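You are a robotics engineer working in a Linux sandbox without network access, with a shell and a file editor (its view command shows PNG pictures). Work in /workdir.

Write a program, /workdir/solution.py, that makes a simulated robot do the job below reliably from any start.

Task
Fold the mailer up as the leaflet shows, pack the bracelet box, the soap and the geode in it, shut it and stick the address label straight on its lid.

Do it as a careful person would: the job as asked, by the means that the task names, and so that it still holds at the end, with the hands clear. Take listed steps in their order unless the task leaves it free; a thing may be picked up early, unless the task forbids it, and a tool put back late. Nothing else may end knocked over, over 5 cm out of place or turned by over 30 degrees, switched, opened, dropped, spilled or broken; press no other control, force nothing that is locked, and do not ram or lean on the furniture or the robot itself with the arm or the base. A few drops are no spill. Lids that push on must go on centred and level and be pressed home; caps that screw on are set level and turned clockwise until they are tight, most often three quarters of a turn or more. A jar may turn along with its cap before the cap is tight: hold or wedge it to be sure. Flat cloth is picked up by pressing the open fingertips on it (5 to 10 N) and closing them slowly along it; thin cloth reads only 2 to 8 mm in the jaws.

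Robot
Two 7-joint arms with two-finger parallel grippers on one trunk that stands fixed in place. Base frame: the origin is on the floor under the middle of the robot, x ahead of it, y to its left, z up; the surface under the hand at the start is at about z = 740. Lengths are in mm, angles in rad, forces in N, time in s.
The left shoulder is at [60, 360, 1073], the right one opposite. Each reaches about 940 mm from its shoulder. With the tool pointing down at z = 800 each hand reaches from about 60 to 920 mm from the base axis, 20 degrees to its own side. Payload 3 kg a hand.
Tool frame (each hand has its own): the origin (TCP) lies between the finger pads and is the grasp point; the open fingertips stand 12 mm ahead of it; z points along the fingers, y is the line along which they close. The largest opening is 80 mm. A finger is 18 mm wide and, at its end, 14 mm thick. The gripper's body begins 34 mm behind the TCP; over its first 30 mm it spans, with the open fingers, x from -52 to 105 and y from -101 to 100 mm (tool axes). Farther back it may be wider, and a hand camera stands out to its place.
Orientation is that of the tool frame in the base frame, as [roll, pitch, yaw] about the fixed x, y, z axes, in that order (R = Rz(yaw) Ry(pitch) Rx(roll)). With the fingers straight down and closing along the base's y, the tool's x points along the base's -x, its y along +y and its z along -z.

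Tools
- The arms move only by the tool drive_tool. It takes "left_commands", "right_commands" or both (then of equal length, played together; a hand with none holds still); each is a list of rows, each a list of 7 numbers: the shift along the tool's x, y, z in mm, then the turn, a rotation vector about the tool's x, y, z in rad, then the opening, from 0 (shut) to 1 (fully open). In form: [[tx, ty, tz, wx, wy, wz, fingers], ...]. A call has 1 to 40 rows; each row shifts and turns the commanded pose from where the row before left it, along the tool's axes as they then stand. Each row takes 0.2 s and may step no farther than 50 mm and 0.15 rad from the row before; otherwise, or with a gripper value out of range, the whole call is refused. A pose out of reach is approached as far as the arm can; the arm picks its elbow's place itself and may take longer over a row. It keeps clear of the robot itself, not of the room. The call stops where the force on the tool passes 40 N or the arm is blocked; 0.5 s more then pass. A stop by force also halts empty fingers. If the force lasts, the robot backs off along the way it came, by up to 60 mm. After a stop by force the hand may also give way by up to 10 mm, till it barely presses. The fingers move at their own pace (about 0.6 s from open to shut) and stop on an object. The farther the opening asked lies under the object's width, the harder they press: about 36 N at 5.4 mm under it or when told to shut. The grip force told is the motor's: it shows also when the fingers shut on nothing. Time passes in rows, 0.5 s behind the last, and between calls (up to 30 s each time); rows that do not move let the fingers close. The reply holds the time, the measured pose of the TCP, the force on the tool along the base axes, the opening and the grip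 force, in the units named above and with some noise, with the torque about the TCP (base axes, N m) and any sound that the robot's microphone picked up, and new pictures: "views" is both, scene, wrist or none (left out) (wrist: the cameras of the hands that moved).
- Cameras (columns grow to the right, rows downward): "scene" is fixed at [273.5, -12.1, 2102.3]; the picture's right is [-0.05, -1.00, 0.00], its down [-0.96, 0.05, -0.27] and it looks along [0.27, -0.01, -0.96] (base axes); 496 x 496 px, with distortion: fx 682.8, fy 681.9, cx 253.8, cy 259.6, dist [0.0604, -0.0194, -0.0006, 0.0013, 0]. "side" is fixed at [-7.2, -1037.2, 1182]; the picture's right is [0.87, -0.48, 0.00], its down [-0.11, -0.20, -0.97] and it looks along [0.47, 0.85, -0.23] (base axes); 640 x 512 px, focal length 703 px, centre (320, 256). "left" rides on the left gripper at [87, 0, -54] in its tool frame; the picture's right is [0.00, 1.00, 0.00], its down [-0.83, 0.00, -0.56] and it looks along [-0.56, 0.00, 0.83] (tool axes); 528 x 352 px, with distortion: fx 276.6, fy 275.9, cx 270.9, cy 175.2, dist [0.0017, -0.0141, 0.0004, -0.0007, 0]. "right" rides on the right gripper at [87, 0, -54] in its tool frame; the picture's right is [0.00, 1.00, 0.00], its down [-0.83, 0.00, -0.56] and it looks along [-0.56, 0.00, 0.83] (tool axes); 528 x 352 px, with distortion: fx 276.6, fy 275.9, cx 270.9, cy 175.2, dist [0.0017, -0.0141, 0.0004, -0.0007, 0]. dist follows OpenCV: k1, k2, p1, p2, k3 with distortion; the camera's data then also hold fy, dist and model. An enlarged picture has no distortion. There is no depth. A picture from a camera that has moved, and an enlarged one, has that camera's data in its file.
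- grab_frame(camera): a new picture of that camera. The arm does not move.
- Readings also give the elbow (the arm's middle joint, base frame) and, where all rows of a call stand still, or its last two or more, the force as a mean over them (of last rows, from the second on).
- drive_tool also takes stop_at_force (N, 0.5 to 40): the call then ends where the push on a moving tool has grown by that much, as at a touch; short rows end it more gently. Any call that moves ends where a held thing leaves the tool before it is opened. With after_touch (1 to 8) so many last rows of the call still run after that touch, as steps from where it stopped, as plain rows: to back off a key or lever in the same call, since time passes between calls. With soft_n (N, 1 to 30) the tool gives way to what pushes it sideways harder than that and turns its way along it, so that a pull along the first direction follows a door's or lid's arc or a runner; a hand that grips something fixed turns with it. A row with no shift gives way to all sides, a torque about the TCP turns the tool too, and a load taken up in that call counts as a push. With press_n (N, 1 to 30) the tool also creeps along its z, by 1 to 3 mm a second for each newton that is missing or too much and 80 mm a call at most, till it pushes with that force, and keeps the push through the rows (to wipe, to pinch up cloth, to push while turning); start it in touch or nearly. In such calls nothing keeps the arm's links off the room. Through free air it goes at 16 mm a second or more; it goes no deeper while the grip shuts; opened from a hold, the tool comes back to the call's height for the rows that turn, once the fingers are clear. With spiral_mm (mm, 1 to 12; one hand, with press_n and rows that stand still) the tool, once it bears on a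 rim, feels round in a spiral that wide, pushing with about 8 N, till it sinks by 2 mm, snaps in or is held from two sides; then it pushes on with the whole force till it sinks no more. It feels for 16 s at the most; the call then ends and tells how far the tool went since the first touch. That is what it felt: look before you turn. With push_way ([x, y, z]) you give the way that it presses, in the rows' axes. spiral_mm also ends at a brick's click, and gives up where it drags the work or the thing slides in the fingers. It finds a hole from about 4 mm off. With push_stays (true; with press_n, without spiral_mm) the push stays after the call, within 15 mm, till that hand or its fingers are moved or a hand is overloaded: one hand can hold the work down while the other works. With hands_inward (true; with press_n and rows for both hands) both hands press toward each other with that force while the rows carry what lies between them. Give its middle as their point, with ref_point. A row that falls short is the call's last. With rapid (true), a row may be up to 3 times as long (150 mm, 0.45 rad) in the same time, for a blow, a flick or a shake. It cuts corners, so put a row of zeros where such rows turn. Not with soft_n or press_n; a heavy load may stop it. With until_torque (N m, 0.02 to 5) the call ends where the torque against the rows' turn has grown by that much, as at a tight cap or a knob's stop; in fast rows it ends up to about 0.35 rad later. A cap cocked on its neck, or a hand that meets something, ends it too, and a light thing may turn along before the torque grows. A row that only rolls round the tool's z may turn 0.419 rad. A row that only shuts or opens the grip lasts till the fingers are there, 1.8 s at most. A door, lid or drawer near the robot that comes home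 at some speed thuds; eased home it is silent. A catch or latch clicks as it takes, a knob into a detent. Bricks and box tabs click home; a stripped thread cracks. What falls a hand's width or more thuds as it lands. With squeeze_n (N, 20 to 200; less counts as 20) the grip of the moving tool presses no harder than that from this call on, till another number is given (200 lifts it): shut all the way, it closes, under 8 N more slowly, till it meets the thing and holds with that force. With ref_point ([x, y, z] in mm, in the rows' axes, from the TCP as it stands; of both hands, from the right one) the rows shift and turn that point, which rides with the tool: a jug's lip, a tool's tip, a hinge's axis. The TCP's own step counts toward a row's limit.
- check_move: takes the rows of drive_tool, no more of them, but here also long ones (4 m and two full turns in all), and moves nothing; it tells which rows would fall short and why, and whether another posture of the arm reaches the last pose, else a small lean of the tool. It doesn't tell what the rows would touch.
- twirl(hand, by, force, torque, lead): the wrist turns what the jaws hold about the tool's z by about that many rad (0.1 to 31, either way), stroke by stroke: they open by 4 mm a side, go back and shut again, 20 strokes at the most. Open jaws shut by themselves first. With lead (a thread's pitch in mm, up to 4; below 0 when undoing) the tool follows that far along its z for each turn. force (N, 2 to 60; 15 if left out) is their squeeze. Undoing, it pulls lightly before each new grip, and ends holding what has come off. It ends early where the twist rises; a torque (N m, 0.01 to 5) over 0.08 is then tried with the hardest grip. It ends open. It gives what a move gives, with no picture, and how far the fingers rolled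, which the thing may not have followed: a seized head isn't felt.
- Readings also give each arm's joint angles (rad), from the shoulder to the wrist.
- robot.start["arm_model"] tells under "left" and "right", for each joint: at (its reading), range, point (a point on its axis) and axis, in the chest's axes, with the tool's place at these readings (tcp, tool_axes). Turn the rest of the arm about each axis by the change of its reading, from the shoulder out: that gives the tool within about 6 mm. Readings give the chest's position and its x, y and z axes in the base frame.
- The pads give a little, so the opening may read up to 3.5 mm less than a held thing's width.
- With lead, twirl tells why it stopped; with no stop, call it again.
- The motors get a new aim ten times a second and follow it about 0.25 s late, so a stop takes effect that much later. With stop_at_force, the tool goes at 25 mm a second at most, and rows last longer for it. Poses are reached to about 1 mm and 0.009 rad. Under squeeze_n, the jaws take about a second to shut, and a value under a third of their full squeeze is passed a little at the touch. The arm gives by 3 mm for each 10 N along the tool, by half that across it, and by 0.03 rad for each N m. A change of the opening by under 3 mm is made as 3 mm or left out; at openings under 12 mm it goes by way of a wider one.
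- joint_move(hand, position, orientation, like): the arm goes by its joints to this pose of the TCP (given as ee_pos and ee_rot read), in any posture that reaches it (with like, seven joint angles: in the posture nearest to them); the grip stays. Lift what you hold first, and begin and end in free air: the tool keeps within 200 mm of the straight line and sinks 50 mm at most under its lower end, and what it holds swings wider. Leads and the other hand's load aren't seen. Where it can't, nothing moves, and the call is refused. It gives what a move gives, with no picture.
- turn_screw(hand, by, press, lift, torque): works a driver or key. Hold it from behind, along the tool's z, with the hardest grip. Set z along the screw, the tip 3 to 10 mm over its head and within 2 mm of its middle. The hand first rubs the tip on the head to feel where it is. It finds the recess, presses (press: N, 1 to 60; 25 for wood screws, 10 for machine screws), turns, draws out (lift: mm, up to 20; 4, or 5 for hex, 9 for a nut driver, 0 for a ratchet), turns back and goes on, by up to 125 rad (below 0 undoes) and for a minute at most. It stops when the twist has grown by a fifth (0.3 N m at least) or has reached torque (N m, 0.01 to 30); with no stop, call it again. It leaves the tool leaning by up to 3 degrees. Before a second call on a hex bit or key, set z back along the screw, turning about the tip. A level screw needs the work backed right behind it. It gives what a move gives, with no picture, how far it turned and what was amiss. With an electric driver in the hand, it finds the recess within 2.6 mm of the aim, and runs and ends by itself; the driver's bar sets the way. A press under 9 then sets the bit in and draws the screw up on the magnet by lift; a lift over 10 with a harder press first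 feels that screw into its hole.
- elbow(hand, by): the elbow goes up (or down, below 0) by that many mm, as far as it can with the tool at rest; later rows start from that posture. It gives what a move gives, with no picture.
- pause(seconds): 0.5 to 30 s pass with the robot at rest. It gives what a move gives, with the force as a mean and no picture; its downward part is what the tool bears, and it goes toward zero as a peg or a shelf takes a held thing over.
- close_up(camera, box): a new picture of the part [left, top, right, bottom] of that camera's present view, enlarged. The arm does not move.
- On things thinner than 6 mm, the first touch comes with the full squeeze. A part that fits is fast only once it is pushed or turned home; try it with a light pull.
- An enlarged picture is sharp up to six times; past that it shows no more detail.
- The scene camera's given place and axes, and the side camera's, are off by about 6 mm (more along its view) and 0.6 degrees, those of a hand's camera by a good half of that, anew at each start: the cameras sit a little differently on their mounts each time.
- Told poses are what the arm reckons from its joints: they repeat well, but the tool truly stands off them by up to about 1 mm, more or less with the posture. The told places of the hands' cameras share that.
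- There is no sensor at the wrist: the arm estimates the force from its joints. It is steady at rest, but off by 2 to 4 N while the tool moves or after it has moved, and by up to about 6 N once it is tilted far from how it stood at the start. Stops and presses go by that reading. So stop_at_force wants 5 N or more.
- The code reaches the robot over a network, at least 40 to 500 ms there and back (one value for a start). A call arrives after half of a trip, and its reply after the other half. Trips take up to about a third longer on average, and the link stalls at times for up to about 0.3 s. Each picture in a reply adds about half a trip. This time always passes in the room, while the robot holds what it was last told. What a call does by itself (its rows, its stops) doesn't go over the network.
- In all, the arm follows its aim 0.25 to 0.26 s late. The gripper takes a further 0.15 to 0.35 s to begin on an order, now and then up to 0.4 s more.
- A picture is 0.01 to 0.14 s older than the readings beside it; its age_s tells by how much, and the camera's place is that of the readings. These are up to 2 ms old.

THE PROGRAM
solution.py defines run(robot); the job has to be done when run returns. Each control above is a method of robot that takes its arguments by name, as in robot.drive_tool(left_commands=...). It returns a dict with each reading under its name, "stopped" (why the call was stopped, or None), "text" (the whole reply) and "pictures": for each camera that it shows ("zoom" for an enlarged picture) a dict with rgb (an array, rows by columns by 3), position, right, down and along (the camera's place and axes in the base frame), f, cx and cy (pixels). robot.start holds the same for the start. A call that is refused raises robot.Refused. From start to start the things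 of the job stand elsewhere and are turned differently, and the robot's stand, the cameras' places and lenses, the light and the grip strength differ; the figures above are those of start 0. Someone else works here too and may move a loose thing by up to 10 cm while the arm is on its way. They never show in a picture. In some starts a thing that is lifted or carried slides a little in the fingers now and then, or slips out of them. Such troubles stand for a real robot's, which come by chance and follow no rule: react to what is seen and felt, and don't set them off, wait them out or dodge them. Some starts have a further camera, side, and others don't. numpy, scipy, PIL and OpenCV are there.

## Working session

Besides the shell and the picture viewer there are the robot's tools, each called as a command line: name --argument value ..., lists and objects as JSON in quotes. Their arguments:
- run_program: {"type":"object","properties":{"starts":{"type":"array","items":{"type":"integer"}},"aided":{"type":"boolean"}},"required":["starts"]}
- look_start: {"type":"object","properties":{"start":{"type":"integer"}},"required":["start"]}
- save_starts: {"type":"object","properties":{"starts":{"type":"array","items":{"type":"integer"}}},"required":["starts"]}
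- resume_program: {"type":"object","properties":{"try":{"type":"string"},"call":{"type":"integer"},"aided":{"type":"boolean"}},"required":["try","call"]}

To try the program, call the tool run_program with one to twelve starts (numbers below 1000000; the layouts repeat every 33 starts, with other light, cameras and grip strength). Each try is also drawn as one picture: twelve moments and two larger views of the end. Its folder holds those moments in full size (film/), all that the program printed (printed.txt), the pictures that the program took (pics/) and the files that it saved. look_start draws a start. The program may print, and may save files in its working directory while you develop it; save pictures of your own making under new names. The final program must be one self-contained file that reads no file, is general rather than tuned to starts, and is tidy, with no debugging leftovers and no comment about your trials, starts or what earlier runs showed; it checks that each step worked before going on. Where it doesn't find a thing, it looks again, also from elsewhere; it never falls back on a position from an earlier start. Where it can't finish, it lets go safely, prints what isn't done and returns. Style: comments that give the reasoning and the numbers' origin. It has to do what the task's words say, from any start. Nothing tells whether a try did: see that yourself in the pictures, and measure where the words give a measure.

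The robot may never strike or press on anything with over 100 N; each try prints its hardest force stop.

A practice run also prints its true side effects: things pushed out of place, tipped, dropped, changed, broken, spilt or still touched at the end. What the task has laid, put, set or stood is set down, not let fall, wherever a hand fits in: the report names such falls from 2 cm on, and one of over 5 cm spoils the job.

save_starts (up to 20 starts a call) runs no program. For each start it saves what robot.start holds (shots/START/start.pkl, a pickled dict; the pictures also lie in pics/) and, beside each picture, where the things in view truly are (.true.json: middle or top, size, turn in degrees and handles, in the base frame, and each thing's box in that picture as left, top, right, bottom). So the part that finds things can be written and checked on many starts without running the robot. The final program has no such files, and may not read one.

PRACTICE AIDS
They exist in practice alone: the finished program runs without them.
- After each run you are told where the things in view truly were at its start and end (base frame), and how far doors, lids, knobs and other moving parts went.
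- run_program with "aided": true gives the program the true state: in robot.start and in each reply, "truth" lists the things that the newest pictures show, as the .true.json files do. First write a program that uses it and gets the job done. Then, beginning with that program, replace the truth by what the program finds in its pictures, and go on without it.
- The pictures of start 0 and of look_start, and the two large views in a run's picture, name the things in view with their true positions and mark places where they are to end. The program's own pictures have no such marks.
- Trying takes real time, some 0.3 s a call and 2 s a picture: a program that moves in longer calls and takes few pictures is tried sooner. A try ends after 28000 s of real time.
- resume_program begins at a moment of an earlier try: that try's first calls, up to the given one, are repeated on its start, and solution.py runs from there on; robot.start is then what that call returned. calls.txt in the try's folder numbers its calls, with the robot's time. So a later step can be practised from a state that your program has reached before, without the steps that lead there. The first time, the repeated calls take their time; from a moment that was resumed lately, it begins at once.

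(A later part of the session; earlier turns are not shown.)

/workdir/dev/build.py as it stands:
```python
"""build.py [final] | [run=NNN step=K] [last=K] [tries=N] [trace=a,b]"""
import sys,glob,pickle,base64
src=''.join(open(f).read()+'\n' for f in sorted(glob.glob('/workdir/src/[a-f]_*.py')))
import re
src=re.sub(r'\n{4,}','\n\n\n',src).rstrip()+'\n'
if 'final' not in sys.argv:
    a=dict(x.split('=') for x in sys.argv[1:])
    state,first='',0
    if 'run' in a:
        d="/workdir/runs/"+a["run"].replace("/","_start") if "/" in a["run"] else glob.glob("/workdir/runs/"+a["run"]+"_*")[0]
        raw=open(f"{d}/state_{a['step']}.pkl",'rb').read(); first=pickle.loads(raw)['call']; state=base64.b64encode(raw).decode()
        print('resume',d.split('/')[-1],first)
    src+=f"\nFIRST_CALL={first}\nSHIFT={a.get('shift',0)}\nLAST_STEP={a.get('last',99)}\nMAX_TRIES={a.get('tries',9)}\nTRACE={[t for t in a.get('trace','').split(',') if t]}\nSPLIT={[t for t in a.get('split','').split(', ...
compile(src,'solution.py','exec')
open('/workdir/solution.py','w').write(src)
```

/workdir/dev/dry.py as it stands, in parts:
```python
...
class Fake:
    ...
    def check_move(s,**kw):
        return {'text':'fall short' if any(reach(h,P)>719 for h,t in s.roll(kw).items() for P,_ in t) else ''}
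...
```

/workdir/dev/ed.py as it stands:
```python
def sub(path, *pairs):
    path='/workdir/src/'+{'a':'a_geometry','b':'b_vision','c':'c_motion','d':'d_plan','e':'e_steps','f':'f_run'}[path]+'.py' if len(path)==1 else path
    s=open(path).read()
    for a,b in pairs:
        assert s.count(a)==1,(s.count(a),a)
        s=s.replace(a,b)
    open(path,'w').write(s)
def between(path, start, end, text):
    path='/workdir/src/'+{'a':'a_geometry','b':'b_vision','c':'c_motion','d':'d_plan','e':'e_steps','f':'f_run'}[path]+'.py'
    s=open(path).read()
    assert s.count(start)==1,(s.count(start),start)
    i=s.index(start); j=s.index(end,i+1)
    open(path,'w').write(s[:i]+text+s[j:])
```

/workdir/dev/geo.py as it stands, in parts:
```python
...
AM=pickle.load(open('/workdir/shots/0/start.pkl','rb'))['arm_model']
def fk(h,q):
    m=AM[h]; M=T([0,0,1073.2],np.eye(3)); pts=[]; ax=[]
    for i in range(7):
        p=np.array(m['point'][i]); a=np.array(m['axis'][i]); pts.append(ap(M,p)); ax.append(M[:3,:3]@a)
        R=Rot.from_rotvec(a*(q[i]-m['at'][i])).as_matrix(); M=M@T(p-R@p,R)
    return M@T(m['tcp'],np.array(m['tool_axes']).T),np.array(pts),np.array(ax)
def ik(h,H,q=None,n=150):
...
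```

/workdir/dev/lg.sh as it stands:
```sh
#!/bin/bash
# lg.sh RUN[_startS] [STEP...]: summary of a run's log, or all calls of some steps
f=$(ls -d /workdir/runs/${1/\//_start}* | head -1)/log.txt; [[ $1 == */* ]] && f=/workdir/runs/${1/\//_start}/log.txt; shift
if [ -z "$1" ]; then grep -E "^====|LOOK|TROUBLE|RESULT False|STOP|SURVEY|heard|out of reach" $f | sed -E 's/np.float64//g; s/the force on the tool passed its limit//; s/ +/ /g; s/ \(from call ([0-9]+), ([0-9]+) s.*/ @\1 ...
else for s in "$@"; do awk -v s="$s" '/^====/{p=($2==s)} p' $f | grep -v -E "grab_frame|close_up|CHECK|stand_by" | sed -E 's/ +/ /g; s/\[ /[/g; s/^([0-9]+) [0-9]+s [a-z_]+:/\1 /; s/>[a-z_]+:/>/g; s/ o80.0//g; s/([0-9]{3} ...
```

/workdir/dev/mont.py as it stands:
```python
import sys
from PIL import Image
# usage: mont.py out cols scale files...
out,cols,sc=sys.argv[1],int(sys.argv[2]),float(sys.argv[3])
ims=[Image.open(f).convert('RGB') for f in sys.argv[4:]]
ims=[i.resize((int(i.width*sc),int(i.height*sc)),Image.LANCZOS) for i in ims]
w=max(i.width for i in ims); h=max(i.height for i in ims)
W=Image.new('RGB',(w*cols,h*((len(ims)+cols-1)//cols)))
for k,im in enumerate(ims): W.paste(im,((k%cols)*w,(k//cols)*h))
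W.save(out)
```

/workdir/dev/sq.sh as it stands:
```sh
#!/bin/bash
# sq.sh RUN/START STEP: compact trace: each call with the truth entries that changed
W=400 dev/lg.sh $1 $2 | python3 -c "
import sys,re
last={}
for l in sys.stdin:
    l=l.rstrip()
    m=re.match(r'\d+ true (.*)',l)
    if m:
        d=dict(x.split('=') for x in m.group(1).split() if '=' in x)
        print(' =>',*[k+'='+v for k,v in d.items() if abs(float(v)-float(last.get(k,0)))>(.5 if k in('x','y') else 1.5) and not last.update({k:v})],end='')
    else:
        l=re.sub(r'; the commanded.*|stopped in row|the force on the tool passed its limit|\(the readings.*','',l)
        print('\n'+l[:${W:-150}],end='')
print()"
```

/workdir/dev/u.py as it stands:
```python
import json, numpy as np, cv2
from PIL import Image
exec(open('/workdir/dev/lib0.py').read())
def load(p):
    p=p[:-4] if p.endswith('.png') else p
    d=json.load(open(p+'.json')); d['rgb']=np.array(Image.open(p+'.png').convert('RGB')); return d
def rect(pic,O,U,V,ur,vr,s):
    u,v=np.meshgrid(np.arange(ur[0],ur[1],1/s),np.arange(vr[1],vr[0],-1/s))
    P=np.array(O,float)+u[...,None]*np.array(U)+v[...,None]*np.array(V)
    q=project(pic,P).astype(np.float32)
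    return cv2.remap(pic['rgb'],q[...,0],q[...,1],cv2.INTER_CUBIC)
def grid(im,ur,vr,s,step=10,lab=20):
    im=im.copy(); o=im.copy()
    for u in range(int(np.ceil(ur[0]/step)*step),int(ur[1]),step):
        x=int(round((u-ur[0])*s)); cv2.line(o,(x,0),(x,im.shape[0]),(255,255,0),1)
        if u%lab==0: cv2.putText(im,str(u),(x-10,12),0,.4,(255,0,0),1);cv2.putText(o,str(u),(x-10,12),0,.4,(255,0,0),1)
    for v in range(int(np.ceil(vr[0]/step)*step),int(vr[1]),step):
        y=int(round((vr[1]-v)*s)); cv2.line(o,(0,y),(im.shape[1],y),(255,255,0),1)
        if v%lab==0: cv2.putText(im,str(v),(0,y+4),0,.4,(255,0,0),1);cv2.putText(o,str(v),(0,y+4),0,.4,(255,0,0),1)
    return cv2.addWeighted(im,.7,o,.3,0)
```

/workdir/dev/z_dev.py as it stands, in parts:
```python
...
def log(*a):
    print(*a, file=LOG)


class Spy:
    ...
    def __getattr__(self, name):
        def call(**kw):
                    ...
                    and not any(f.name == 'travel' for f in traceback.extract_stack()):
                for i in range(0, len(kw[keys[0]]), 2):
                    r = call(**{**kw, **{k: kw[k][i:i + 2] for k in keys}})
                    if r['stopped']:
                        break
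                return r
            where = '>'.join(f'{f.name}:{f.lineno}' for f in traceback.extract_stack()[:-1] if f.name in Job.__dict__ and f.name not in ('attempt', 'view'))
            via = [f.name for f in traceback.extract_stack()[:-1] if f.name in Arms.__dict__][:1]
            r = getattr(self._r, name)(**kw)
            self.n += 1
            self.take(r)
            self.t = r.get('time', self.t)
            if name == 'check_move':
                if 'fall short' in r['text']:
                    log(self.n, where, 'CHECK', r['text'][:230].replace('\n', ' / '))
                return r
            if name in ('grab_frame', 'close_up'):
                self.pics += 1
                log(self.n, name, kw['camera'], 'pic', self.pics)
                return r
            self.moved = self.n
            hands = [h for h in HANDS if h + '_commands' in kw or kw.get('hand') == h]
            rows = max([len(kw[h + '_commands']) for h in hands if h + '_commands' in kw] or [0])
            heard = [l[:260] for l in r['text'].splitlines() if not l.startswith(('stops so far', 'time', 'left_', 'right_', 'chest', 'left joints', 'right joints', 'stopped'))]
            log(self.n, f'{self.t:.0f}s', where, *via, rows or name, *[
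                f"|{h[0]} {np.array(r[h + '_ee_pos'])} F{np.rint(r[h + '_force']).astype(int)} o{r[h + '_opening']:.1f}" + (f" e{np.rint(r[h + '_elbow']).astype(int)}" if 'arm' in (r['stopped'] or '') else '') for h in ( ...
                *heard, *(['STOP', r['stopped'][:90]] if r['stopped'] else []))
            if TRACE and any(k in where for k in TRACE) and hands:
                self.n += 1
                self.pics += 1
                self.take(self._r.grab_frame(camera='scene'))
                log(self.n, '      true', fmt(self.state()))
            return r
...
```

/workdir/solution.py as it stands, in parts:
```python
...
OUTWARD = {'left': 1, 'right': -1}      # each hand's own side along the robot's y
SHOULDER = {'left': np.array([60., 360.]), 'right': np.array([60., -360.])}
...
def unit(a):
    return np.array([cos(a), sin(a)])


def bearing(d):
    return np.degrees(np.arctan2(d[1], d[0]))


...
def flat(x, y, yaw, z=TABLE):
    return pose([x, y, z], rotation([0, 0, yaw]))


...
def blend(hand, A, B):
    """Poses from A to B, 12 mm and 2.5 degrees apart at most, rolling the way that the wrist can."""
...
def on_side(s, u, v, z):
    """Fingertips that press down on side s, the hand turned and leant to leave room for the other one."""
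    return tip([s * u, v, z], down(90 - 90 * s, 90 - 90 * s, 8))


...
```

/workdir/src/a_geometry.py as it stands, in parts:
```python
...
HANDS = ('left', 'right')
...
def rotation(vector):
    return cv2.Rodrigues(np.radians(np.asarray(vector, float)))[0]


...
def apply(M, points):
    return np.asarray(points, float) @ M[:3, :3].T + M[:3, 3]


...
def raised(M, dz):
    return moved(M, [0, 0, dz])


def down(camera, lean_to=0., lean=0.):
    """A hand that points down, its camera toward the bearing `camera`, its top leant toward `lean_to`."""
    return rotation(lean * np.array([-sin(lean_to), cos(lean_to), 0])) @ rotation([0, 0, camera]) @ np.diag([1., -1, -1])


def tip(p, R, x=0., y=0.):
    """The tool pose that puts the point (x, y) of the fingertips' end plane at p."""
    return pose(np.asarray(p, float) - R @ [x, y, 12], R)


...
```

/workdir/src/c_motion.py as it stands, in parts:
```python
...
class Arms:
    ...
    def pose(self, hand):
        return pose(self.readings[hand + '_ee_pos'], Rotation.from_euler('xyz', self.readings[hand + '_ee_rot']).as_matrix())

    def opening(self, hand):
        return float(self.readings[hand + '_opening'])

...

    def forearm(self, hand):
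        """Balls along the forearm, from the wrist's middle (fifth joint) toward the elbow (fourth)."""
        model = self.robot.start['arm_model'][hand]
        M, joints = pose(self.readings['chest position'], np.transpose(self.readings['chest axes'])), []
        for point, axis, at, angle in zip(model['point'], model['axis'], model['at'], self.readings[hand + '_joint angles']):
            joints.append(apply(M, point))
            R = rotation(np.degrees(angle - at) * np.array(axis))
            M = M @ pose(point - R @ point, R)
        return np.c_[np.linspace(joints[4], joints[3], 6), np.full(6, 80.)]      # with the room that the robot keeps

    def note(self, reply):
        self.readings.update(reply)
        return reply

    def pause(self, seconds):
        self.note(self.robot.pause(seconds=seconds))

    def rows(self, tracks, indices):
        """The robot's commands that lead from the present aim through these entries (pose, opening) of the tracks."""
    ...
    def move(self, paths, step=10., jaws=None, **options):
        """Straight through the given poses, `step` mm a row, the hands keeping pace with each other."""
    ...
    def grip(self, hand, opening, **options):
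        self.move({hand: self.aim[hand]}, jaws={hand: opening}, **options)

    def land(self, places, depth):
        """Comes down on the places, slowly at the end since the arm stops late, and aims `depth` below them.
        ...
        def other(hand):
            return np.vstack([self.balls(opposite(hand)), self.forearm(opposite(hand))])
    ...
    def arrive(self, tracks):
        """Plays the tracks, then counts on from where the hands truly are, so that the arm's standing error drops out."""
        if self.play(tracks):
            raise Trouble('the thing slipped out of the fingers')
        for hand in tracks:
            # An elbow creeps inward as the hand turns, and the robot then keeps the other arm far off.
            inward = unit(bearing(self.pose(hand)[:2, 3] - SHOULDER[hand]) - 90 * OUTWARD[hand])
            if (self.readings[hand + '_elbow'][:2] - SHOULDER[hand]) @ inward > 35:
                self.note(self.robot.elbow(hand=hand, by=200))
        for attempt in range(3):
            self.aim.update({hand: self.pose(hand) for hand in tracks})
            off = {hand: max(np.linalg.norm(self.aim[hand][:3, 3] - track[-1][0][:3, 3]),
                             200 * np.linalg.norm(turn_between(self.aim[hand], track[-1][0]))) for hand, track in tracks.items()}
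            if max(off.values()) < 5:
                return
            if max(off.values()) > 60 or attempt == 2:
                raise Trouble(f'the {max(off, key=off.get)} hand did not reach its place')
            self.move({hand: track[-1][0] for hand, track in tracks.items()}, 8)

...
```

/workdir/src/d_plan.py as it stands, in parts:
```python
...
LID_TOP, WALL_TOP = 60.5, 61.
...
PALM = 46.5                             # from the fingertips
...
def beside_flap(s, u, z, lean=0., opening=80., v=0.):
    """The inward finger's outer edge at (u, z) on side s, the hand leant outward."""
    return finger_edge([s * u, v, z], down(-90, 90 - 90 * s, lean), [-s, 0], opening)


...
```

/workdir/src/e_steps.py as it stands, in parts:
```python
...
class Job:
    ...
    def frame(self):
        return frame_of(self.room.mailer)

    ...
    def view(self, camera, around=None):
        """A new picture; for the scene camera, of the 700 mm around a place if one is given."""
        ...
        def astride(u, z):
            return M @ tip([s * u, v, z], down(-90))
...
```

```bash
cd /workdir && dev/sq.sh 079/3 10 | tail -n +12 | sed -E 's/^([0-9]+) [0-9>]+ /\1 /'; dev/sq.sh 079/3 11 | sed -E 's/^([0-9]+) [0-9>]+ /\1 /'; W=200 dev/lg.sh 079/3 | tail -5
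```

```text
311 move 21 |r [524 -69.6 810.4] F[2 -1 2] o79.4 => x=528 rbe=90 rfe=90 ro=90 rt=61 ri=11
313 move 3 |r [524 -59.8 804.9] F[2 2 4] o60.7 => ro=88 rt=76
315 move 2 |r [524 -54.7 807 ] F[4 1 2] o47.8 => rt=78 ri=8
317 move 2 |r [524 -50.2 807.9] F[2 0 1] o38.6 =>
319 move 12 |r [524 -43.6 771.3] F[2 2 2] o38.1 => ro=90 rt=99 ri=47
321 move 3 |l [528 125 808.4] F[-1 -2 7] o44.1 =>
323 move 4 |r [524 -50.5 772.1] F[0 4 -1] o26.7 => x=529 y=32 lbe=80 ri=61
325 move 4 |r [525 -53.8 775.7] F[2 5 -1] o21.4 => y=30 lbe=78 rt=90 ri=74
327 move 4 |r [524 -56.8 778.2] F[0 -1 2] o15.0 => rt=74 ri=98
329 pause pause |l [528 126 808.7] F[0 -1 8] o44.5 |r [524 -57. 778 ] F[0 0 1] o14.0
330 move 3 |r [524 -56.3 770.3] F[2 3 2] o30.2 => lfe=83 lo=27 ro=88 rt=79 ri=83
332 move 4 |r [524 -51.1 772.9] F[1 2 1] o26.1 => x=528 y=31 rt=81 ri=79
334 move 4 |r [524 -54.7 774.6] F[0 1 0] o18.3 => x=529 rt=79 ri=89
336 move 4 |r [524 -57.4 776.5] F[-2 -1 -4] o9.4 => y=32 lbe=80 lfe=86 ro=90 rt=71 ri=109
338 pause pause |l [529 126 808.8] F[1 0 8] o44.1 |r [524 -57.4 776.5] F[-2 -1 -4] o9.4
339 grip 1 |r [524 -56. 777.6] F[0 1 0] o13.4 => x=528
341 land 1 |r [524 -56.3 770.9] F[0 1 2] o13.4 =>
343 land 11 |r [524 -56.1 768.5] F[0 2 25] o13.7 => lfe=84
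345 move 5 |r [524 -57. 769.7] F[2 1 -1] o29.6 => x=529
347 move 4 |r [523 -51.3 772.7] F[2 1 0] o25.6 =>
349 move 4 |r [524 -54.7 775.1] F[1 2 1] o16.9 => y=33 ri=99
351 move 4 |r [524 -58.1 777.2] F[0 0 0] o9.4 => y=32 lfe=82 rt=73 ri=108
353 pause pause |l [528 126 809.1] F[0 -1 10] o44.2 |r [524 -58. 777.4] F[0 -1 0] o9.4
354 grip 1 |r [523 -56.7 777.4] F[2 3 0] o13.3 => rt=75 ri=104
356 land 1 |r [523 -56.8 771.4] F[0 1 2] o13.3 =>
358 land 11 |r [523 -57.3 766.3] F[2 2 21] o13.3 heard: click, click => rt=90 ri=91
360 move 5 |r [523 -57.6 770.1] F[1 2 0] o30.3 =>
362 grip 1 |r [523 -57.7 770.1] F[2 2 0] =>
364 move 8 |r [523 -58. 847 ] F[2 0 -1] =>
366 move 2 |l [528 126 810 ] F[0 -2 3] o43.7 =>
368 move 3 |l [528 126 835.7] F[0 -1 1] o43.9 => x=532 y=34 yaw=-90 lfe=79 lw=-2 => L=-25
 LOOK x=532 y=34 yaw=-90 F=89 B=86 L=-24 T=15 lbe=87 lfe=94 lo=26 lt=12(+5.8) li=-2(-3.7) rbe=82 rfe=84(-5.2) ro=89 rt=90 ri=90 [1.4s 0.99]
 RESULT True

==== 11 roll the left wall (from call 375, 580 s, real 114 s) => x=532 y=34 yaw=-90 L=-25 T=16 lw=-2 lt=7 rfe=89 ro=90 rt=89 ri=91
380 travel 11 |r [504 -56.3 840.4] F[2 1 0] o0.0 => F=88 B=87 rbe=89
382 land 3 |r [503 -55.9 817.9] F[2 0 1] o0.0 => lfe=79
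384 land 10 |r [503 -56.9 813 ] F[-1 1 21] o0.0 =>
387 travel 19 |l [525 316 772.4] F[-1 0 3] =>
389 move 3 |l [526 287 772.5] F[0 -2 0] =>
391 move 22 |l [525 138 810.3] F[1 1 5] o79.6 => lbe=90 lfe=90 lo=90 lt=59 li=12
393 move 3 |l [525 128 804.5] F[-1 0 4] o60.2 => lo=86 lt=76
395 move 2 |l [525 123 806.8] F[0 -1 4] o48.5 => lt=79 li=9
397 move 2 |l [525 119 809 ] F[0 -2 3] o38.2 =>
399 move 12 |l [525 112 771 ] F[0 -3 3] o37.8 => lo=89 lt=98 li=49
401 move 3 |r [504 -56.4 813 ] F[0 1 2] o0.0 => x=533
403 move 4 |l [525 120 772.7] F[0 -1 0] o26.7 => x=532 y=38 li=59
405 move 4 |l [525 123 775.4] F[1 0 1] o21.4 => x=533 y=40 lt=90 li=73
407 move 4 |l [526 125 778.5] F[1 0 2] o17.6 => lt=81 li=87
409 pause pause |l [526 125 778.5] F[1 0 2] o17.3 |r [504 -57.1 812.7] F[1 0 4] o0.0
410 move 3 |l [525 125 770.1] F[1 -3 1] o30.4 => x=532 y=44 li=74
412 move 4 |l [525 119 773 ] F[1 0 0] o25.4 => x=533 y=38 lt=85
414 move 4 |l [526 123 775.1] F[0 -2 0] o18.6 => lt=81 li=86
416 move 4 |l [525 125 777.5] F[1 0 -2] o9.4 => x=534 y=36 lt=70 li=110
418 pause pause |l [525 125 777.4] F[1 0 -2] o9.4 |r [504 -57.4 812.8] F[1 0 6] o0.0
419 grip 1 |l [526 124 778.6] F[2 -1 0] o14.7 => y=37 lt=74 li=98
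421 land 1 |l [525 124 774.3] F[-1 -1 6] o15.0 =>
423 land 11 |l [525 124 768.6] F[0 0 28] o15.3 => y=36
425 move 5 |l [524 124 770.7] F[0 -2 2] o30.3 =>
427 move 4 |l [525 119 773 ] F[0 -1 2] o26.1 => lt=72 li=86
429 move 4 |l [525 122 775.2] F[1 -3 0] o16.6 => y=35 lt=77 li=93
431 move 4 |l [525 125 777.6] F[1 0 1] o9.4 => lt=75 li=106
433 pause pause |l [525 124 777.5] F[1 -1 1] o9.4 |r [504 -57.4 813 ] F[0 1 7] o0.0
434 grip 1 |l [525 124 778.3] F[0 -3 1] o13.4 => li=103
436 land 1 |l [525 124 771.9] F[0 -2 2] o13.4 => lt=77
438 land 11 |l [524 123 766.7] F[2 -2 22] o13.4 heard: click, click => lt=90 li=91
440 move 5 |l [524 124 771 ] F[0 -1 -1] o30.4 => lt=88
442 grip 1 |l [524 124 771 ] F[0 -1 0] =>
444 move 8 |l [524 124 847.9] F[-1 -2 1] =>
446 move 1 |r [505 -57. 814.1] F[1 2 1] o0.0 =>
448 move 3 |r [504 -57.2 840.3] F[1 3 0] o0.0 => =>
 LOOK x=536(+2.1) y=35 yaw=-90 F=88 B=90 L=-25 T=16 lbe=80 lfe=94(+4.8) lo=90 lt=90 li=90 rbe=85 rfe=84 ro=90 rt=90 ri=90 [1.3s 0.98]
 RESULT True
==== 11 roll the left wall @375 580s
438 646s roll_side:1677 land 11 |l [524.7 123.6 766.7] F[ 2 -2 22] o13.4 heard: click, click
 LOOK x=536(+2.1) y=35 yaw=-90 F=88 B=90 L=-25 T=16 lbe=80 lfe=94(+4.8) lo=90 lt=90 li=90 rbe=85 rfe=84 ro=90 rt=90 ri=90 [0.98]
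==== 12 press the side walls home @455 658s
 LOOK x=535(+1.5) y=34 yaw=-90 L=-24 T=16 [0.98]
```

```bash
cd /workdir && cat > /tmp/ed1.py <<'EOF'
exec(open('/workdir/dev/ed.py').read())
between('e',"        home = False\n        for squeeze in","        arms.grip(hand, 80.)                # wide","""        arms.move({hand: astride(84, 18)}, 8, {hand: 26.})
        palm, home = astride(89.5, WALL_TOP - PALM), False
        for _ in range(5):
            # The tabs scrape over the base on their way to the slots. That takes a firm squeeze, or several.
            arms.move({hand: astride(89.5, 18)}, 8, {hand: 0.}, squeeze_n=75)
            arms.pause(.5)
            if arms.opening(hand) < 11:         # outer wall, ear and inner wall are 10 mm together
                arms.grip(hand, 0., squeeze_n=20)
                arms.land({hand: palm}, 9)      # the fingers drag the tabs into the slots' mouths ...
                arms.grip(hand, 13.5)
                arms.move({hand: raised(arms.aim[hand], -2)}, 1)        # ... and the palm presses them home
                home = arms.pose(hand)[2, 3] - palm[2, 3] < 1.2
                arms.move({hand: astride(89.5, 18)}, 4)
            if home:
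                break
            arms.grip(hand, 26.)
""")
EOF
python3 /tmp/ed1.py && python3 dev/build.py run=070/18 step=10 last=12 tries=2
```

```text
resume 070_start18 318
```

resume_program --try "070_start18" --call 318 --aided true

```text
start 18: the program ran to its end; ended at 716 s after 77 calls; force stops 0; side effects: none; picture: runs/080_start18/film.png
truly, at the start (base frame, mm): mailer middle [635.0, 41.0, 742.0], turned -174.0 degrees; bracelet box middle [666.0, 255.0, 749.0], turned -143.0 degrees; mailer inside top [635.0, 37.0, 743.0], turned -174.0 degrees; soap middle [494.0, 209.0, 749.0], turned -116.0 degrees; geode middle [771.0, 269.0, 749.0], turned 66.0 degrees; address label middle [558.0, -315.0, 815.0], turned -90.0 degrees; label feeder middle [618.0, -315.0, 777.0], turned -90.0 degrees; mailer right lid wing middle [548.0, -133.0, 742.0], turned to -0.0 degrees (shut 90.0, open 0.0); mailer tuck flap middle [658.0, -200.0, 741.0], turned to 0.0 degrees (shut 90.0, open 0.0); mailer lid middle [651.0, -122.0, 742.0], turned to 0.0 degrees (shut 90.0, open 0.0); mailer right back ear middle [530.0, -51.0, 742.0], turned to -0.0 degrees (shut 90.0, open 0.0); mailer back wall middle [643.0, -42.0, 742.0], turned to -0.0 degrees (shut 90.0, open 0.0); mailer left lid wing middle [754.0, -113.0, 742.0], turned to -0.0 degrees (shut 90.0, open 0.0); mailer right outer wall middle [513.0, 29.0, 742.0], turned to -0.0 degrees (shut 90.0, open 0.0); mailer right wall top middle [481.0, 26.0, 742.0], turned to -0.0 degrees (shut 90.0, open 0.0); mailer left back ear middle [756.0, -29.0, 742.0], turned to -0.0 degrees (shut 90.0, open 0.0)
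truly, at the end (base frame, mm): mailer middle [530.0, 217.0, 741.0], turned -94.0 degrees; bracelet box middle [692.0, 416.0, 749.0], turned -90.0 degrees; mailer inside top [534.0, 216.0, 743.0], turned -94.0 degrees; soap middle [609.0, 522.0, 749.0], turned -179.0 degrees; geode middle [805.0, 330.0, 749.0], turned -11.0 degrees; address label middle [558.0, -315.0, 815.0], turned -90.0 degrees; mailer right inner wall middle [522.0, 93.0, 820.0], turned to 1.4 degrees (shut 90.0, open 0.0); mailer right lid wing middle [628.0, 107.0, 837.0], turned to 0.0 degrees (shut 90.0, open 0.0); mailer left inner wall middle [541.0, 390.0, 789.0], turned to 1.1 degrees (shut 90.0, open 0.0); mailer right wall top middle [522.0, 86.0, 789.0], turned to 52.9 degrees (shut 90.0, open 0.0); mailer left lid wing middle [642.0, 313.0, 837.0], turned to -1.5 degrees (shut 90.0, open 0.0); mailer left wall top middle [539.0, 364.0, 770.0], turned to 6.6 degrees (shut 90.0, open 0.0); mailer left front ear middle [495.0, 312.0, 775.0], turned to 81.9 degrees (shut 90.0, open 0.0); mailer right front ear middle [483.0, 130.0, 776.0], turned to 91.0 degrees (shut 90.0, open 0.0); mailer tuck flap middle [679.0, 207.0, 899.0], turned to 16.3 degrees (shut 90.0, open 0.0); mailer right back ear middle [563.0, 120.0, 775.0], turned to 80.1 degrees (shut 90.0, open 0.0)
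truly, parts that move: mailer right lid wing turns from 90 (shut) to 0 (open) degrees: -0 at the start, -0 to -0 on the way, 0 at the end; mailer tuck flap turns from 90 (shut) to 0 (open) degrees: 0 at the start, 0 to 43.3 on the way, 16.3 at the end; mailer lid turns from 90 (shut) to 0 (open) degrees: 0 at the start, -47 to 10.1 on the way, -36.2 at the end; mailer right back ear turns from 90 (shut) to 0 (open) degrees: -0 at the start, -3.4 to 138.5 on the way, 80.1 at the end; mailer back wall turns from 90 (shut) to 0 (open) degrees: -0 at the start, -0 to 136.3 on the way, 86.6 at the end; mailer left lid wing turns from 90 (shut) to 0 (open) degrees: -0 at the start, -4.5 to 0.1 on the way, -1.5 at the end; mailer right outer wall turns from 90 (shut) to 0 (open) degrees: -0 at the start, -9.7 to 90.5 on the way, 48.8 at the end; mailer right wall top turns from 90 (shut) to 0 (open) degrees: -0 at the start, -0.3 to 91.6 on the way, 52.9 at the end
roll the right wall: a hand did not reach its place
roll the right wall: a hand did not reach its place
FAILED at 10 roll the right wall
395 calls, 715 s, real 114 s
```

```bash
cd /workdir && W=190 dev/lg.sh 080/18; W=120 dev/lg.sh 080/18 10 11 | sed -E 's/^([0-9]+) +[0-9>]+ /\1 /' | grep -E "pause|land|grip|move 2 " | tail -32
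```

```text
==== 10 roll the right wall @320 589s
323 592s roll_side:1645>stand_by:1186 travel elbow |r [ 517.4 -8.2 1048.8] F[-1 0 -1] o79.9 right hand out of reach, approached as far as the arm can: row 1
326 596s roll_side:1649>draw_ears:1627>hold:1439 travel elbow |l [520.7 274. 840.8] F[-2 -1 -2] o79.7 left hand out of reach, approached as far as the arm can: row 1
335 610s roll_side:1652 travel elbow |r [502.2 -95.6 778.4] F[-2 0 0] o79.9 right hand out of reach, approached as far as the arm can: row 1
339 620s roll_side:1665 move 2 |r [507.2 90.1 804.9] F[-1 1 1] o48.1 right hand out of reach, approached as far as the arm can: row 2 (row 2: the arm would meet the other arm; short by 3.0 m
341 622s roll_side:1666 move 12 |r [506.9 90.3 804.5] F[-1 3 1] o38.3 right hand out of reach, approached as far as the arm can: row 1 (row 1: the arm would meet the other arm; short by 3.0 
 TROUBLE a hand did not reach its place
 LOOK x=526 y=227 yaw=-96 F=71 B=73 L=-24 T=16 lbe=86(+6.8) lfe=91(+11.1) lo=30 lt=10(+2.7) li=-2(-3.4) rbe=83(+2.8) rfe=96(+4.2) ro=48 rt=47(-5.5) ri=70(+68.7) [0.98]
353 645s move_box:1541 travel elbow |r [469.9 209. 839.4] F[-1 0 -1] o60.5 right hand out of reach, approached as far as the arm can: row 1
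361 664s move_box:1552>look:1194>stand_by:1186 travel elbow |r [ 516.8 20. 1049.8] F[-2 0 -2] o79.9 right hand out of reach, approached as far as the arm can: row 1
 LOOK x=525 y=180 yaw=-90 F=71 B=69 L=-23 T=16 lbe=87 lfe=97 lo=26 lt=10(+3.1) li=1 rbe=85(+5.1) rfe=95(+2.6) ro=47 rt=43(-8.8) ri=11(+9.2) [0.99]
367 668s roll_side:1645>stand_by:1186 travel elbow |r [ 523.9 21.1 1048.8] F[-2 1 -1] o79.9 right hand out of reach, approached as far as the arm can: row 1
370 672s roll_side:1649>draw_ears:1627>hold:1439 travel elbow |l [526.5 270.6 840.4] F[-2 -1 0] o79.7 left hand out of reach, approached as far as the arm can: row 1
379 688s roll_side:1652 travel elbow |r [516.2 -43. 821.1] F[-1 1 0] o79.9 right hand out of reach, approached as far as the arm can: row 1
385 701s roll_side:1666 move 12 |r [517.5 96.3 807.5] F[-2 0 0] o38.9 right hand out of reach, approached as far as the arm can: row 1 (row 1: the arm would meet the other arm; short by 3.0 
 TROUBLE a hand did not reach its place
 LOOK x=530 y=217 yaw=-94 F=71 B=73 L=-24 T=16 lbe=89 lfe=96(+13.9) lo=26 lt=10(+3.2) li=1 rbe=83(+2.9) rfe=94(+3.3) ro=49 rt=46(-6.6) ri=73(+71.5) [0.98]
327 land 3 |l [520 275 816.1] F[-1 -1 -2] o79.7
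328 land 7 |l [520 274 812.8] F[-2 -2 11] o79.7
329 move 2 |l [520 274 812 ] F[-1 -2 16] o70.2
330 move 2 |l [520 274 810.4] F[-1 -1 18] o61.6
331 move 2 |l [521 274 809.1] F[-1 -1 22] o51.6
332 move 2 |l [521 274 808.7] F[0 0 26] o42.1
339 move 2 |r [507 90.1 804.9] F[-1 1 1] o48.1 right hand out of reach, approached as far as the arm can: row 2 (ro
340 move 2 |r [506 90.3 804.5] F[-1 3 1] o38.3
342 withdraw pause |l [521 274 808.1] F[-2 -2 25] o42.4 |r [506 90.3 804.5] F[-2 3 1] o38.3
355 grip 1 |r [469 208 787.9] F[-1 1 1] o3.0
357 grip 1 |r [470 155 787.8] F[-2 1 -1] o60.5
371 land 3 |l [525 271 816 ] F[-1 -2 0] o79.7
372 land 7 |l [527 271 812.8] F[-1 -2 13] o79.4
373 move 2 |l [527 270 812 ] F[-1 -2 16] o71.0
374 move 2 |l [526 270 810.4] F[-2 -2 20] o61.3
375 move 2 |l [527 270 809.3] F[1 -2 22] o52.4
376 move 2 |l [526 271 807.7] F[-1 -3 23] o43.7
383 move 2 |r [517 91.6 805.4] F[-1 0 -2] o48.6
384 move 2 |r [517 96.2 807.5] F[-1 0 0] o38.9
386 withdraw pause |l [526 271 807.5] F[-2 -1 24] o43.5 |r [517 96.3 807.5] F[-2 0 0] o38.9
```

```bash
cd /workdir && cat > dev/x3.py <<'EOF'
def experiment(job):
    arms = job.arms
    job.room.mailer.update(x=517., y=181., yaw=-91.)
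    M = job.frame()
    def joints(hand):
        model = job.robot.start['arm_model'][hand]
        T, J, A = pose(arms.readings['chest position'], np.transpose(arms.readings['chest axes'])), [], []
        for point, axis, at, angle in zip(model['point'], model['axis'], model['at'], arms.readings[hand + '_joint angles']):
            J.append(apply(T, point)); A.append(T[:3, :3] @ axis)
            R = rotation(np.degrees(angle - at) * np.array(axis))
            T = T @ pose(point - R @ point, R)
        return np.rint(J).astype(int), np.round(A, 2)
    for h in HANDS:
        J, A = joints(h)
        print(h[0], np.round(arms.readings[h + '_joint angles'], 2).tolist(), J[[3, 4, 6]].tolist(), A[5].tolist())
    job.view('scene', [480, 150, 950])
    try:
        job.robot.grab_frame(camera='side')
    except Exception: pass
    import re
    for lean in (8, 14, 20, 26):
        H = M @ tip([-90, 0, 55], down(180, 180, lean))
        tr = {'left': [(H, 44.)] * 5, 'right': [(M @ beside_flap(1, u, z, l, 38, -8), 38.) for u, z, l in ((48, 70, 24), (46, 62, 18), (45, 55, 12), (44, 40, 0), (44, 18, 0))]}
        print(lean, re.sub(r'\s+', ' ', job.robot.check_move(**arms.rows(tr, range(5)))['text'])[:330])
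EOF
python3 dev/build.py run=080/18 step=10 exp=x3; sed -n '340,342p' runs/080_start18/calls.txt | cut -c1-120
```

```text
resume 080_start18 320
340 621.2 s drive_tool
341 622.1 s drive_tool
342 623.3 s pause
```

resume_program --try "080_start18" --call 341

```text
start 18: the program ran to its end; ended at 625 s after 8 calls; force stops 0; side effects: mailer left front ear is still touched; mailer left back ear is still touched; mailer right inner is still touched; mailer left dust is still touched; picture: runs/081_start18/film.png
truly, at the start (base frame, mm): mailer middle [635.0, 41.0, 742.0], turned -174.0 degrees; bracelet box middle [666.0, 255.0, 749.0], turned -143.0 degrees; mailer inside top [635.0, 37.0, 743.0], turned -174.0 degrees; soap middle [494.0, 209.0, 749.0], turned -116.0 degrees; geode middle [771.0, 269.0, 749.0], turned 66.0 degrees; address label middle [558.0, -315.0, 815.0], turned -90.0 degrees; label feeder middle [618.0, -315.0, 777.0], turned -90.0 degrees; mailer right lid wing middle [548.0, -133.0, 742.0], turned to -0.0 degrees (shut 90.0, open 0.0); mailer tuck flap middle [658.0, -200.0, 741.0], turned to 0.0 degrees (shut 90.0, open 0.0); mailer lid middle [651.0, -122.0, 742.0], turned to 0.0 degrees (shut 90.0, open 0.0); mailer right back ear middle [530.0, -51.0, 742.0], turned to -0.0 degrees (shut 90.0, open 0.0); mailer back wall middle [643.0, -42.0, 742.0], turned to -0.0 degrees (shut 90.0, open 0.0); mailer left lid wing middle [754.0, -113.0, 742.0], turned to -0.0 degrees (shut 90.0, open 0.0); mailer right outer wall middle [513.0, 29.0, 742.0], turned to -0.0 degrees (shut 90.0, open 0.0); mailer right wall top middle [481.0, 26.0, 742.0], turned to -0.0 degrees (shut 90.0, open 0.0); mailer left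 back ear middle [756.0, -29.0, 742.0], turned to -0.0 degrees (shut 90.0, open 0.0)
truly, at the end (base frame, mm): mailer middle [518.0, 182.0, 741.0], turned -91.0 degrees; bracelet box middle [692.0, 416.0, 749.0], turned -90.0 degrees; mailer inside top [522.0, 182.0, 743.0], turned -91.0 degrees; geode middle [805.0, 330.0, 749.0], turned -11.0 degrees; address label middle [558.0, -315.0, 815.0], turned -90.0 degrees; mailer right wall top middle [515.0, 81.0, 799.0], turned to 91.2 degrees (shut 90.0, open 0.0); mailer right inner wall middle [516.0, 113.0, 800.0], turned to 9.5 degrees (shut 90.0, open 0.0); mailer right outer wall middle [515.0, 83.0, 770.0], turned to 78.8 degrees (shut 90.0, open 0.0); mailer right front ear middle [483.0, 94.0, 771.0], turned to 91.8 degrees (shut 90.0, open 0.0); mailer left back ear middle [553.0, 275.0, 771.0], turned to 81.0 degrees (shut 90.0, open 0.0); mailer left front ear middle [488.0, 276.0, 771.0], turned to 83.4 degrees (shut 90.0, open 0.0); mailer right back ear middle [548.0, 91.0, 771.0], turned to 87.8 degrees (shut 90.0, open 0.0); mailer left outer wall middle [521.0, 301.0, 757.0], turned to 31.3 degrees (shut 90.0, open 0.0); mailer left wall top middle [522.0, 328.0, 774.0], turned to 7.0 degrees (shut 90.0, open 0.0); mailer left inner wall middle [522.0, 352.0, 794.0], turned to 1.4 degrees (shut 90.0, open 0.0); mailer left lid wing middle [614.0, 283.0, 839.0], turned to -4.6 degrees (shut 90.0, open 0.0)
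truly, parts that move: mailer right lid wing turns from 90 (shut) to 0 (open) degrees: -0 at the start, -0 to -0 on the way, 0 at the end; mailer tuck flap turns from 90 (shut) to 0 (open) degrees: 0 at the start, 0 to 16.2 on the way, 16.2 at the end; mailer lid turns from 90 (shut) to 0 (open) degrees: 0 at the start, -35 to 0 on the way, -34.5 at the end; mailer right back ear turns from 90 (shut) to 0 (open) degrees: -0 at the start, -0 to 91 on the way, 87.8 at the end; mailer back wall turns from 90 (shut) to 0 (open) degrees: -0 at the start, -0 to 85.4 on the way, 85.3 at the end; mailer left lid wing turns from 90 (shut) to 0 (open) degrees: -0 at the start, -4.6 to 0.1 on the way, -4.6 at the end; mailer right outer wall turns from 90 (shut) to 0 (open) degrees: -0 at the start, -0 to 90.5 on the way, 78.8 at the end; mailer right wall top turns from 90 (shut) to 0 (open) degrees: -0 at the start, -0 to 91.2 on the way, 91.2 at the end
l [0.87, 0.4, -0.62, 2.44, 0.88, 0.47, -2.12] [[215, 250, 1339], [443, 261, 1019], [520, 289, 908]] [-0.5, 0.86, -0.13]
r [-2.07, -0.64, 2.86, 1.97, 1.17, 0.47, -0.15] [[201, -150, 1279], [418, 20, 999], [506, 50, 896]] [0.17, 0.9, 0.41]
8 every row is in reach
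14 every row is in reach
20 every row is in reach
26 every row is in reach
```

```bash
cd /workdir && ls runs/081_start18/pics/*.png; python3 dev/mont.py /tmp/m.png 2 1 $(ls runs/081_start18/pics/*.png | tail -2); grep -h "would meet" runs/*/log.txt | grep CHECK | cut -c1-260 | head -3
```

```text
runs/081_start18/pics/391_scene.png
runs/081_start18/pics/392_zoom.png
runs/081_start18/pics/393_side.png
   TROUBLE CHECK right [549.4 -43.4 780.6] right hand would fall short: row 1 (row 1: the arm would meet the other arm; short by 153.0 mm and 0.716 rad; another posture of the arm reaches the last pose) [[0.9, 0.6, -0.4, 2.21, 1.31, 0.54, -2.2], [0.32, 0.2, 0.
88 fold_front:1365>lift_edge:1347 CHECK right hand would fall short: row 3, 4, 5, 6, 7, 8, 9, 10, 11, 12 (row 3: the arm would meet the other arm; short by 3.0 mm and 0.035 rad; another posture of the arm reaches the last pose)
89 fold_front:1365>lift_edge:1347 CHECK right hand would fall short: row 3, 4, 5, 6, 7, 8, 9, 10, 11, 12 (row 3: the arm would meet the other arm; short by 8.0 mm and 0.14 rad; another posture of the arm reaches the last pose)
```

View /tmp/m.png

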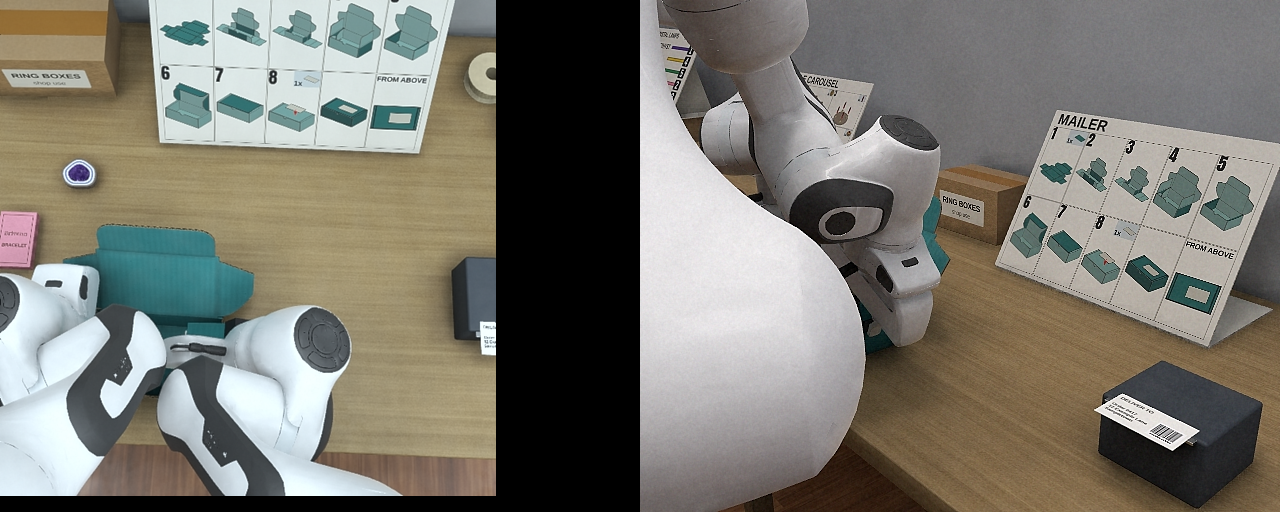

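```bash
cd /workdir && cat > /tmp/t.py <<'EOF'
exec(open('/workdir/solution.py').read().split('FIRST_CALL=')[0])
import importlib.util,pickle
sp=importlib.util.spec_from_file_location('geo','/workdir/dev/geo.py'); geo=importlib.util.module_from_spec(sp); sp.loader.exec_module(geo)
np.set_printoptions(precision=2,suppress=True,linewidth=200)
print(np.array(geo.AM['left']['range']).T, np.array(geo.AM['left']['axis'])[5], np.array(geo.AM['right']['axis'])[5],np.array(geo.AM['right']['range']).T)
def out(h,q):
    P,p,a=geo.fk(h,q); return (p[3,:2]-SHOULDER[h])@unit(bearing(P[:2,3]-SHOULDER[h])+90*OUTWARD[h])
def swivel(h,q,goal):
    H=geo.fk(h,q)[0]
    for i in range(150):
        e=goal-out(h,q)
        if abs(e)<4: break
        P,p,a=geo.fk(h,q); n=np.linalg.svd(np.c_[a,np.cross(p,a)/500].T)[2][-1]*.03
        n*=np.sign((out(h,q+n)-out(h,q))*e); q=q+n
    return geo.ik(h,H,q,10)[0],i*.03
def lobe(h,q):
    P,p,a=geo.fk(h,q); return p[4]-OUTWARD[h]*85*a[5]
for h in HANDS:
    q=np.array(geo.AM[h]['at']); print(h,out(h,q),swivel(h,q,80),swivel(h,q,130))
for y in (-30,60,180):
  M=flat(520,y,-90)
  for g in (-40,0,40,80,130):
    r=[]
    for PR in (beside_flap(1,48,70,24,38,-8),beside_flap(1,44,18,0,38,-8)):
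        qs={}
        for h,P in (('left',on_side(-1,90,0,55)),('right',PR)):
            q=swivel(h,np.array(geo.AM[h]['at']),80)[0]
            for X in blend(h,geo.fk(h,q)[0],M@P)[::4]+[M@P]: q=geo.ik(h,X,q,8)[0]
            o=out(h,q); qs[h]=swivel(h,q,g)[0]; r.append(round(o))
        r.append(('d',round(np.linalg.norm(lobe('left',qs['left'])-lobe('right',qs['right'])))))
    print(y,g,r,qs['left'],qs['right'])
EOF
python3 /tmp/t.py
```

```text
[[-2.86 -1.73 -2.86  0.1  -2.86 -0.58 -3.65]
 [ 2.86  1.73  2.86  3.04  2.86  3.12  2.08]] [ 0.03  1.   -0.  ] [-0.3   0.96  0.  ] [[-2.86 -1.73 -2.86  0.1  -2.86 -0.58 -3.65]
 [ 2.86  1.73  2.86  3.04  2.86  3.12  2.08]]
left 0.0026700434402040507 (array([-1.24,  0.27,  1.3 ,  2.19, -0.33,  0.9 ,  0.26]), 1.95) (array([-1.33,  0.44,  1.43,  2.18, -0.54,  0.97,  0.41]), 2.31)
right 4.399981896678598 (array([-0.59,  0.36,  0.96,  1.91, -0.34,  1.04,  0.52]), 1.29) (array([-0.78,  0.53,  1.22,  1.9 , -0.56,  1.11,  0.65]), 1.77)
-30 -40 [188, 166, ('d', 125), 188, 96, ('d', 84)] [ 0.84  0.47 -0.24  2.24  0.56  0.42 -1.46] [ 0.76  0.51 -0.21  2.29  0.3   0.36  0.3 ]
-30 0 [188, 166, ('d', 144), 188, 96, ('d', 121)] [ 0.55  0.45  0.02  2.26  0.3   0.37 -1.27] [ 0.5   0.5   0.01  2.3  -0.01  0.34  0.52]
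-30 40 [188, 166, ('d', 169), 188, 96, ('d', 168)] [ 0.26  0.47  0.28  2.27 -0.01  0.35 -1.05] [ 0.25  0.51  0.22  2.29 -0.31  0.36  0.73]
-30 80 [188, 166, ('d', 199), 188, 96, ('d', 214)] [ 0.01  0.52  0.5   2.26 -0.32  0.38 -0.83] [ 0.03  0.56  0.41  2.27 -0.56  0.41  0.91]
-30 130 [188, 166, ('d', 249), 188, 96, ('d', 261)] [-0.24  0.62  0.72  2.23 -0.65  0.45 -0.6 ] [-0.2   0.64  0.63  2.24 -0.82  0.5   1.08]
60 -40 [191, 156, ('d', 97), 191, 97, ('d', 96)] [ 0.74  0.39 -0.27  2.37  0.63  0.4  -1.67] [ 0.87  0.6  -0.2   2.12  0.26  0.45  0.47]
60 0 [191, 156, ('d', 119), 191, 97, ('d', 122)] [ 0.4   0.37  0.03  2.39  0.35  0.34 -1.47] [ 0.65  0.59  0.    2.12 -0.    0.43  0.65]
60 40 [191, 156, ('d', 149), 191, 97, ('d', 161)] [ 0.08  0.39  0.31  2.4   0.04  0.31 -1.25] [ 0.41  0.6   0.21  2.12 -0.28  0.45  0.84]
60 80 [191, 156, ('d', 190), 191, 97, ('d', 204)] [-0.2   0.45  0.54  2.4  -0.28  0.33 -1.01] [ 0.22  0.64  0.4   2.1  -0.51  0.49  1.  ]
60 130 [191, 156, ('d', 259), 191, 97, ('d', 252)] [-0.48  0.56  0.78  2.37 -0.66  0.41 -0.75] [ 0.01  0.72  0.6   2.07 -0.75  0.58  1.15]
180 -40 [192, 137, ('d', 98), 192, 78, ('d', 117)] [ 0.54  0.33 -0.3   2.47  0.65  0.39 -1.93] [ 0.99  0.76 -0.2   1.79  0.25  0.61  0.64]
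180 0 [192, 137, ('d', 115), 192, 78, ('d', 128)] [ 0.14  0.31  0.05  2.49  0.38  0.33 -1.74] [ 0.8   0.75 -0.    1.8   0.    0.6   0.79]
180 40 [192, 137, ('d', 148), 192, 78, ('d', 152)] [-0.23  0.33  0.37  2.51  0.06  0.31 -1.51] [ 0.61  0.76  0.2   1.79 -0.24  0.61  0.95]
180 80 [192, 137, ('d', 195), 192, 78, ('d', 186)] [-0.52  0.39  0.61  2.5  -0.26  0.32 -1.27] [ 0.44  0.8   0.38  1.78 -0.46  0.65  1.08]
180 130 [192, 137, ('d', 267), 192, 78, ('d', 232)] [-0.8   0.51  0.83  2.47 -0.64  0.39 -1.  ] [ 0.22  0.89  0.62  1.75 -0.74  0.74  1.24]
```

```bash
cd /workdir && cat > /tmp/ed1.py <<'EOF'
exec(open('/workdir/dev/ed.py').read())
between('c',"    def forearm(self, hand):","    def note(self, reply):",'''    def joints(self, hand, angles):
        """A point on each joint's axis, and the axes, at these joint angles."""
        model = self.robot.start['arm_model'][hand]
        M, points, axes = pose(self.readings['chest position'], np.transpose(self.readings['chest axes'])), [], []
        for point, axis, at, angle in zip(model['point'], model['axis'], model['at'], angles):
            points.append(apply(M, point))
            axes.append(M[:3, :3] @ axis)
            R = rotation(np.degrees(angle - at) * np.array(axis))
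            M = M @ pose(point - R @ point, R)
        return np.array(points), np.array(axes)

    def forearm(self, hand):
        """Balls along the forearm, from the wrist's middle (fifth joint) to the elbow (fourth), with the room that the robot keeps."""
        points = self.joints(hand, self.readings[hand + '_joint angles'])[0]
        return np.c_[np.linspace(points[4], points[3], 6), np.full(6, 80.)]

    def spread_elbow(self, hand):
        """Swings an elbow outward, the tool at rest, if it has crept inward.

        Each forearm bulges by 130 mm on its inner side. With the elbows out the bulges face the chest and not each other."""
        outward = unit(bearing(self.pose(hand)[:2, 3] - SHOULDER[hand]) + 90 * OUTWARD[hand])
        low, high = np.transpose(self.robot.start['arm_model'][hand]['range'])
        at = {'position': self.readings[hand + '_ee_pos'], 'orientation': self.readings[hand + '_ee_rot']}

        def out(angles):
            return (self.joints(hand, angles)[0][3, :2] - SHOULDER[hand]) @ outward
        postures = [np.array(self.readings[hand + '_joint angles'])]
        if out(postures[0]) > 50:
            return
        while out(postures[-1]) < 100 and len(postures) < 60:
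            points, axes = self.joints(hand, postures[-1])
            idle = .05 * np.linalg.svd(np.c_[axes, np.cross(points, axes) / 500].T)[2][-1]        # leaves the tool in place
            angles = max(postures[-1] + idle, postures[-1] - idle, key=out)
            if out(angles) <= out(postures[-1]) or min((angles - low).min(), (high - angles).min()) < .1:
                break
            postures.append(angles)
        for angles in postures[:0:-10][::-1]:       # in short moves, so that the tool strays by a few mm only
            try:
                self.note(self.robot.joint_move(hand=hand, like=angles.tolist(), **at))
            except self.robot.Refused:
                break

''')
between('c',"            # An elbow creeps inward","        for attempt in range(3):\n            self.aim.update","            self.spread_elbow(hand)\n")
s=open('/workdir/dev/z_dev.py').read()
s=s.replace('''(f" e{np.rint(r[h + '_elbow']).astype(int)}" if 'arm' in (r['stopped'] or '') else '')''','''(f" e{(np.array(r[h + '_elbow'][:2]) - SHOULDER[h]) @ unit(bearing(r[h + '_ee_pos'][:2] - SHOULDER[h]) + 90 * OUTWARD[h]):.0f}" + ('f' if r[h + '_joint angles'][1] < 0 else '') if rows > 5 or not rows else '')''')
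s=s.replace('''            r = getattr(self._r, name)(**kw)
''','''            try:
                r = getattr(self._r, name)(**kw)
            except self.Refused as e:
                self.n += 1
                log(self.n, where, name, 'STOP REFUSED', str(e)[:200])
                raise
''')
open('/workdir/dev/z_dev.py','w').write(s)
EOF
python3 /tmp/ed1.py && python3 dev/build.py last=12 tries=2
```

```text
(no output)
```

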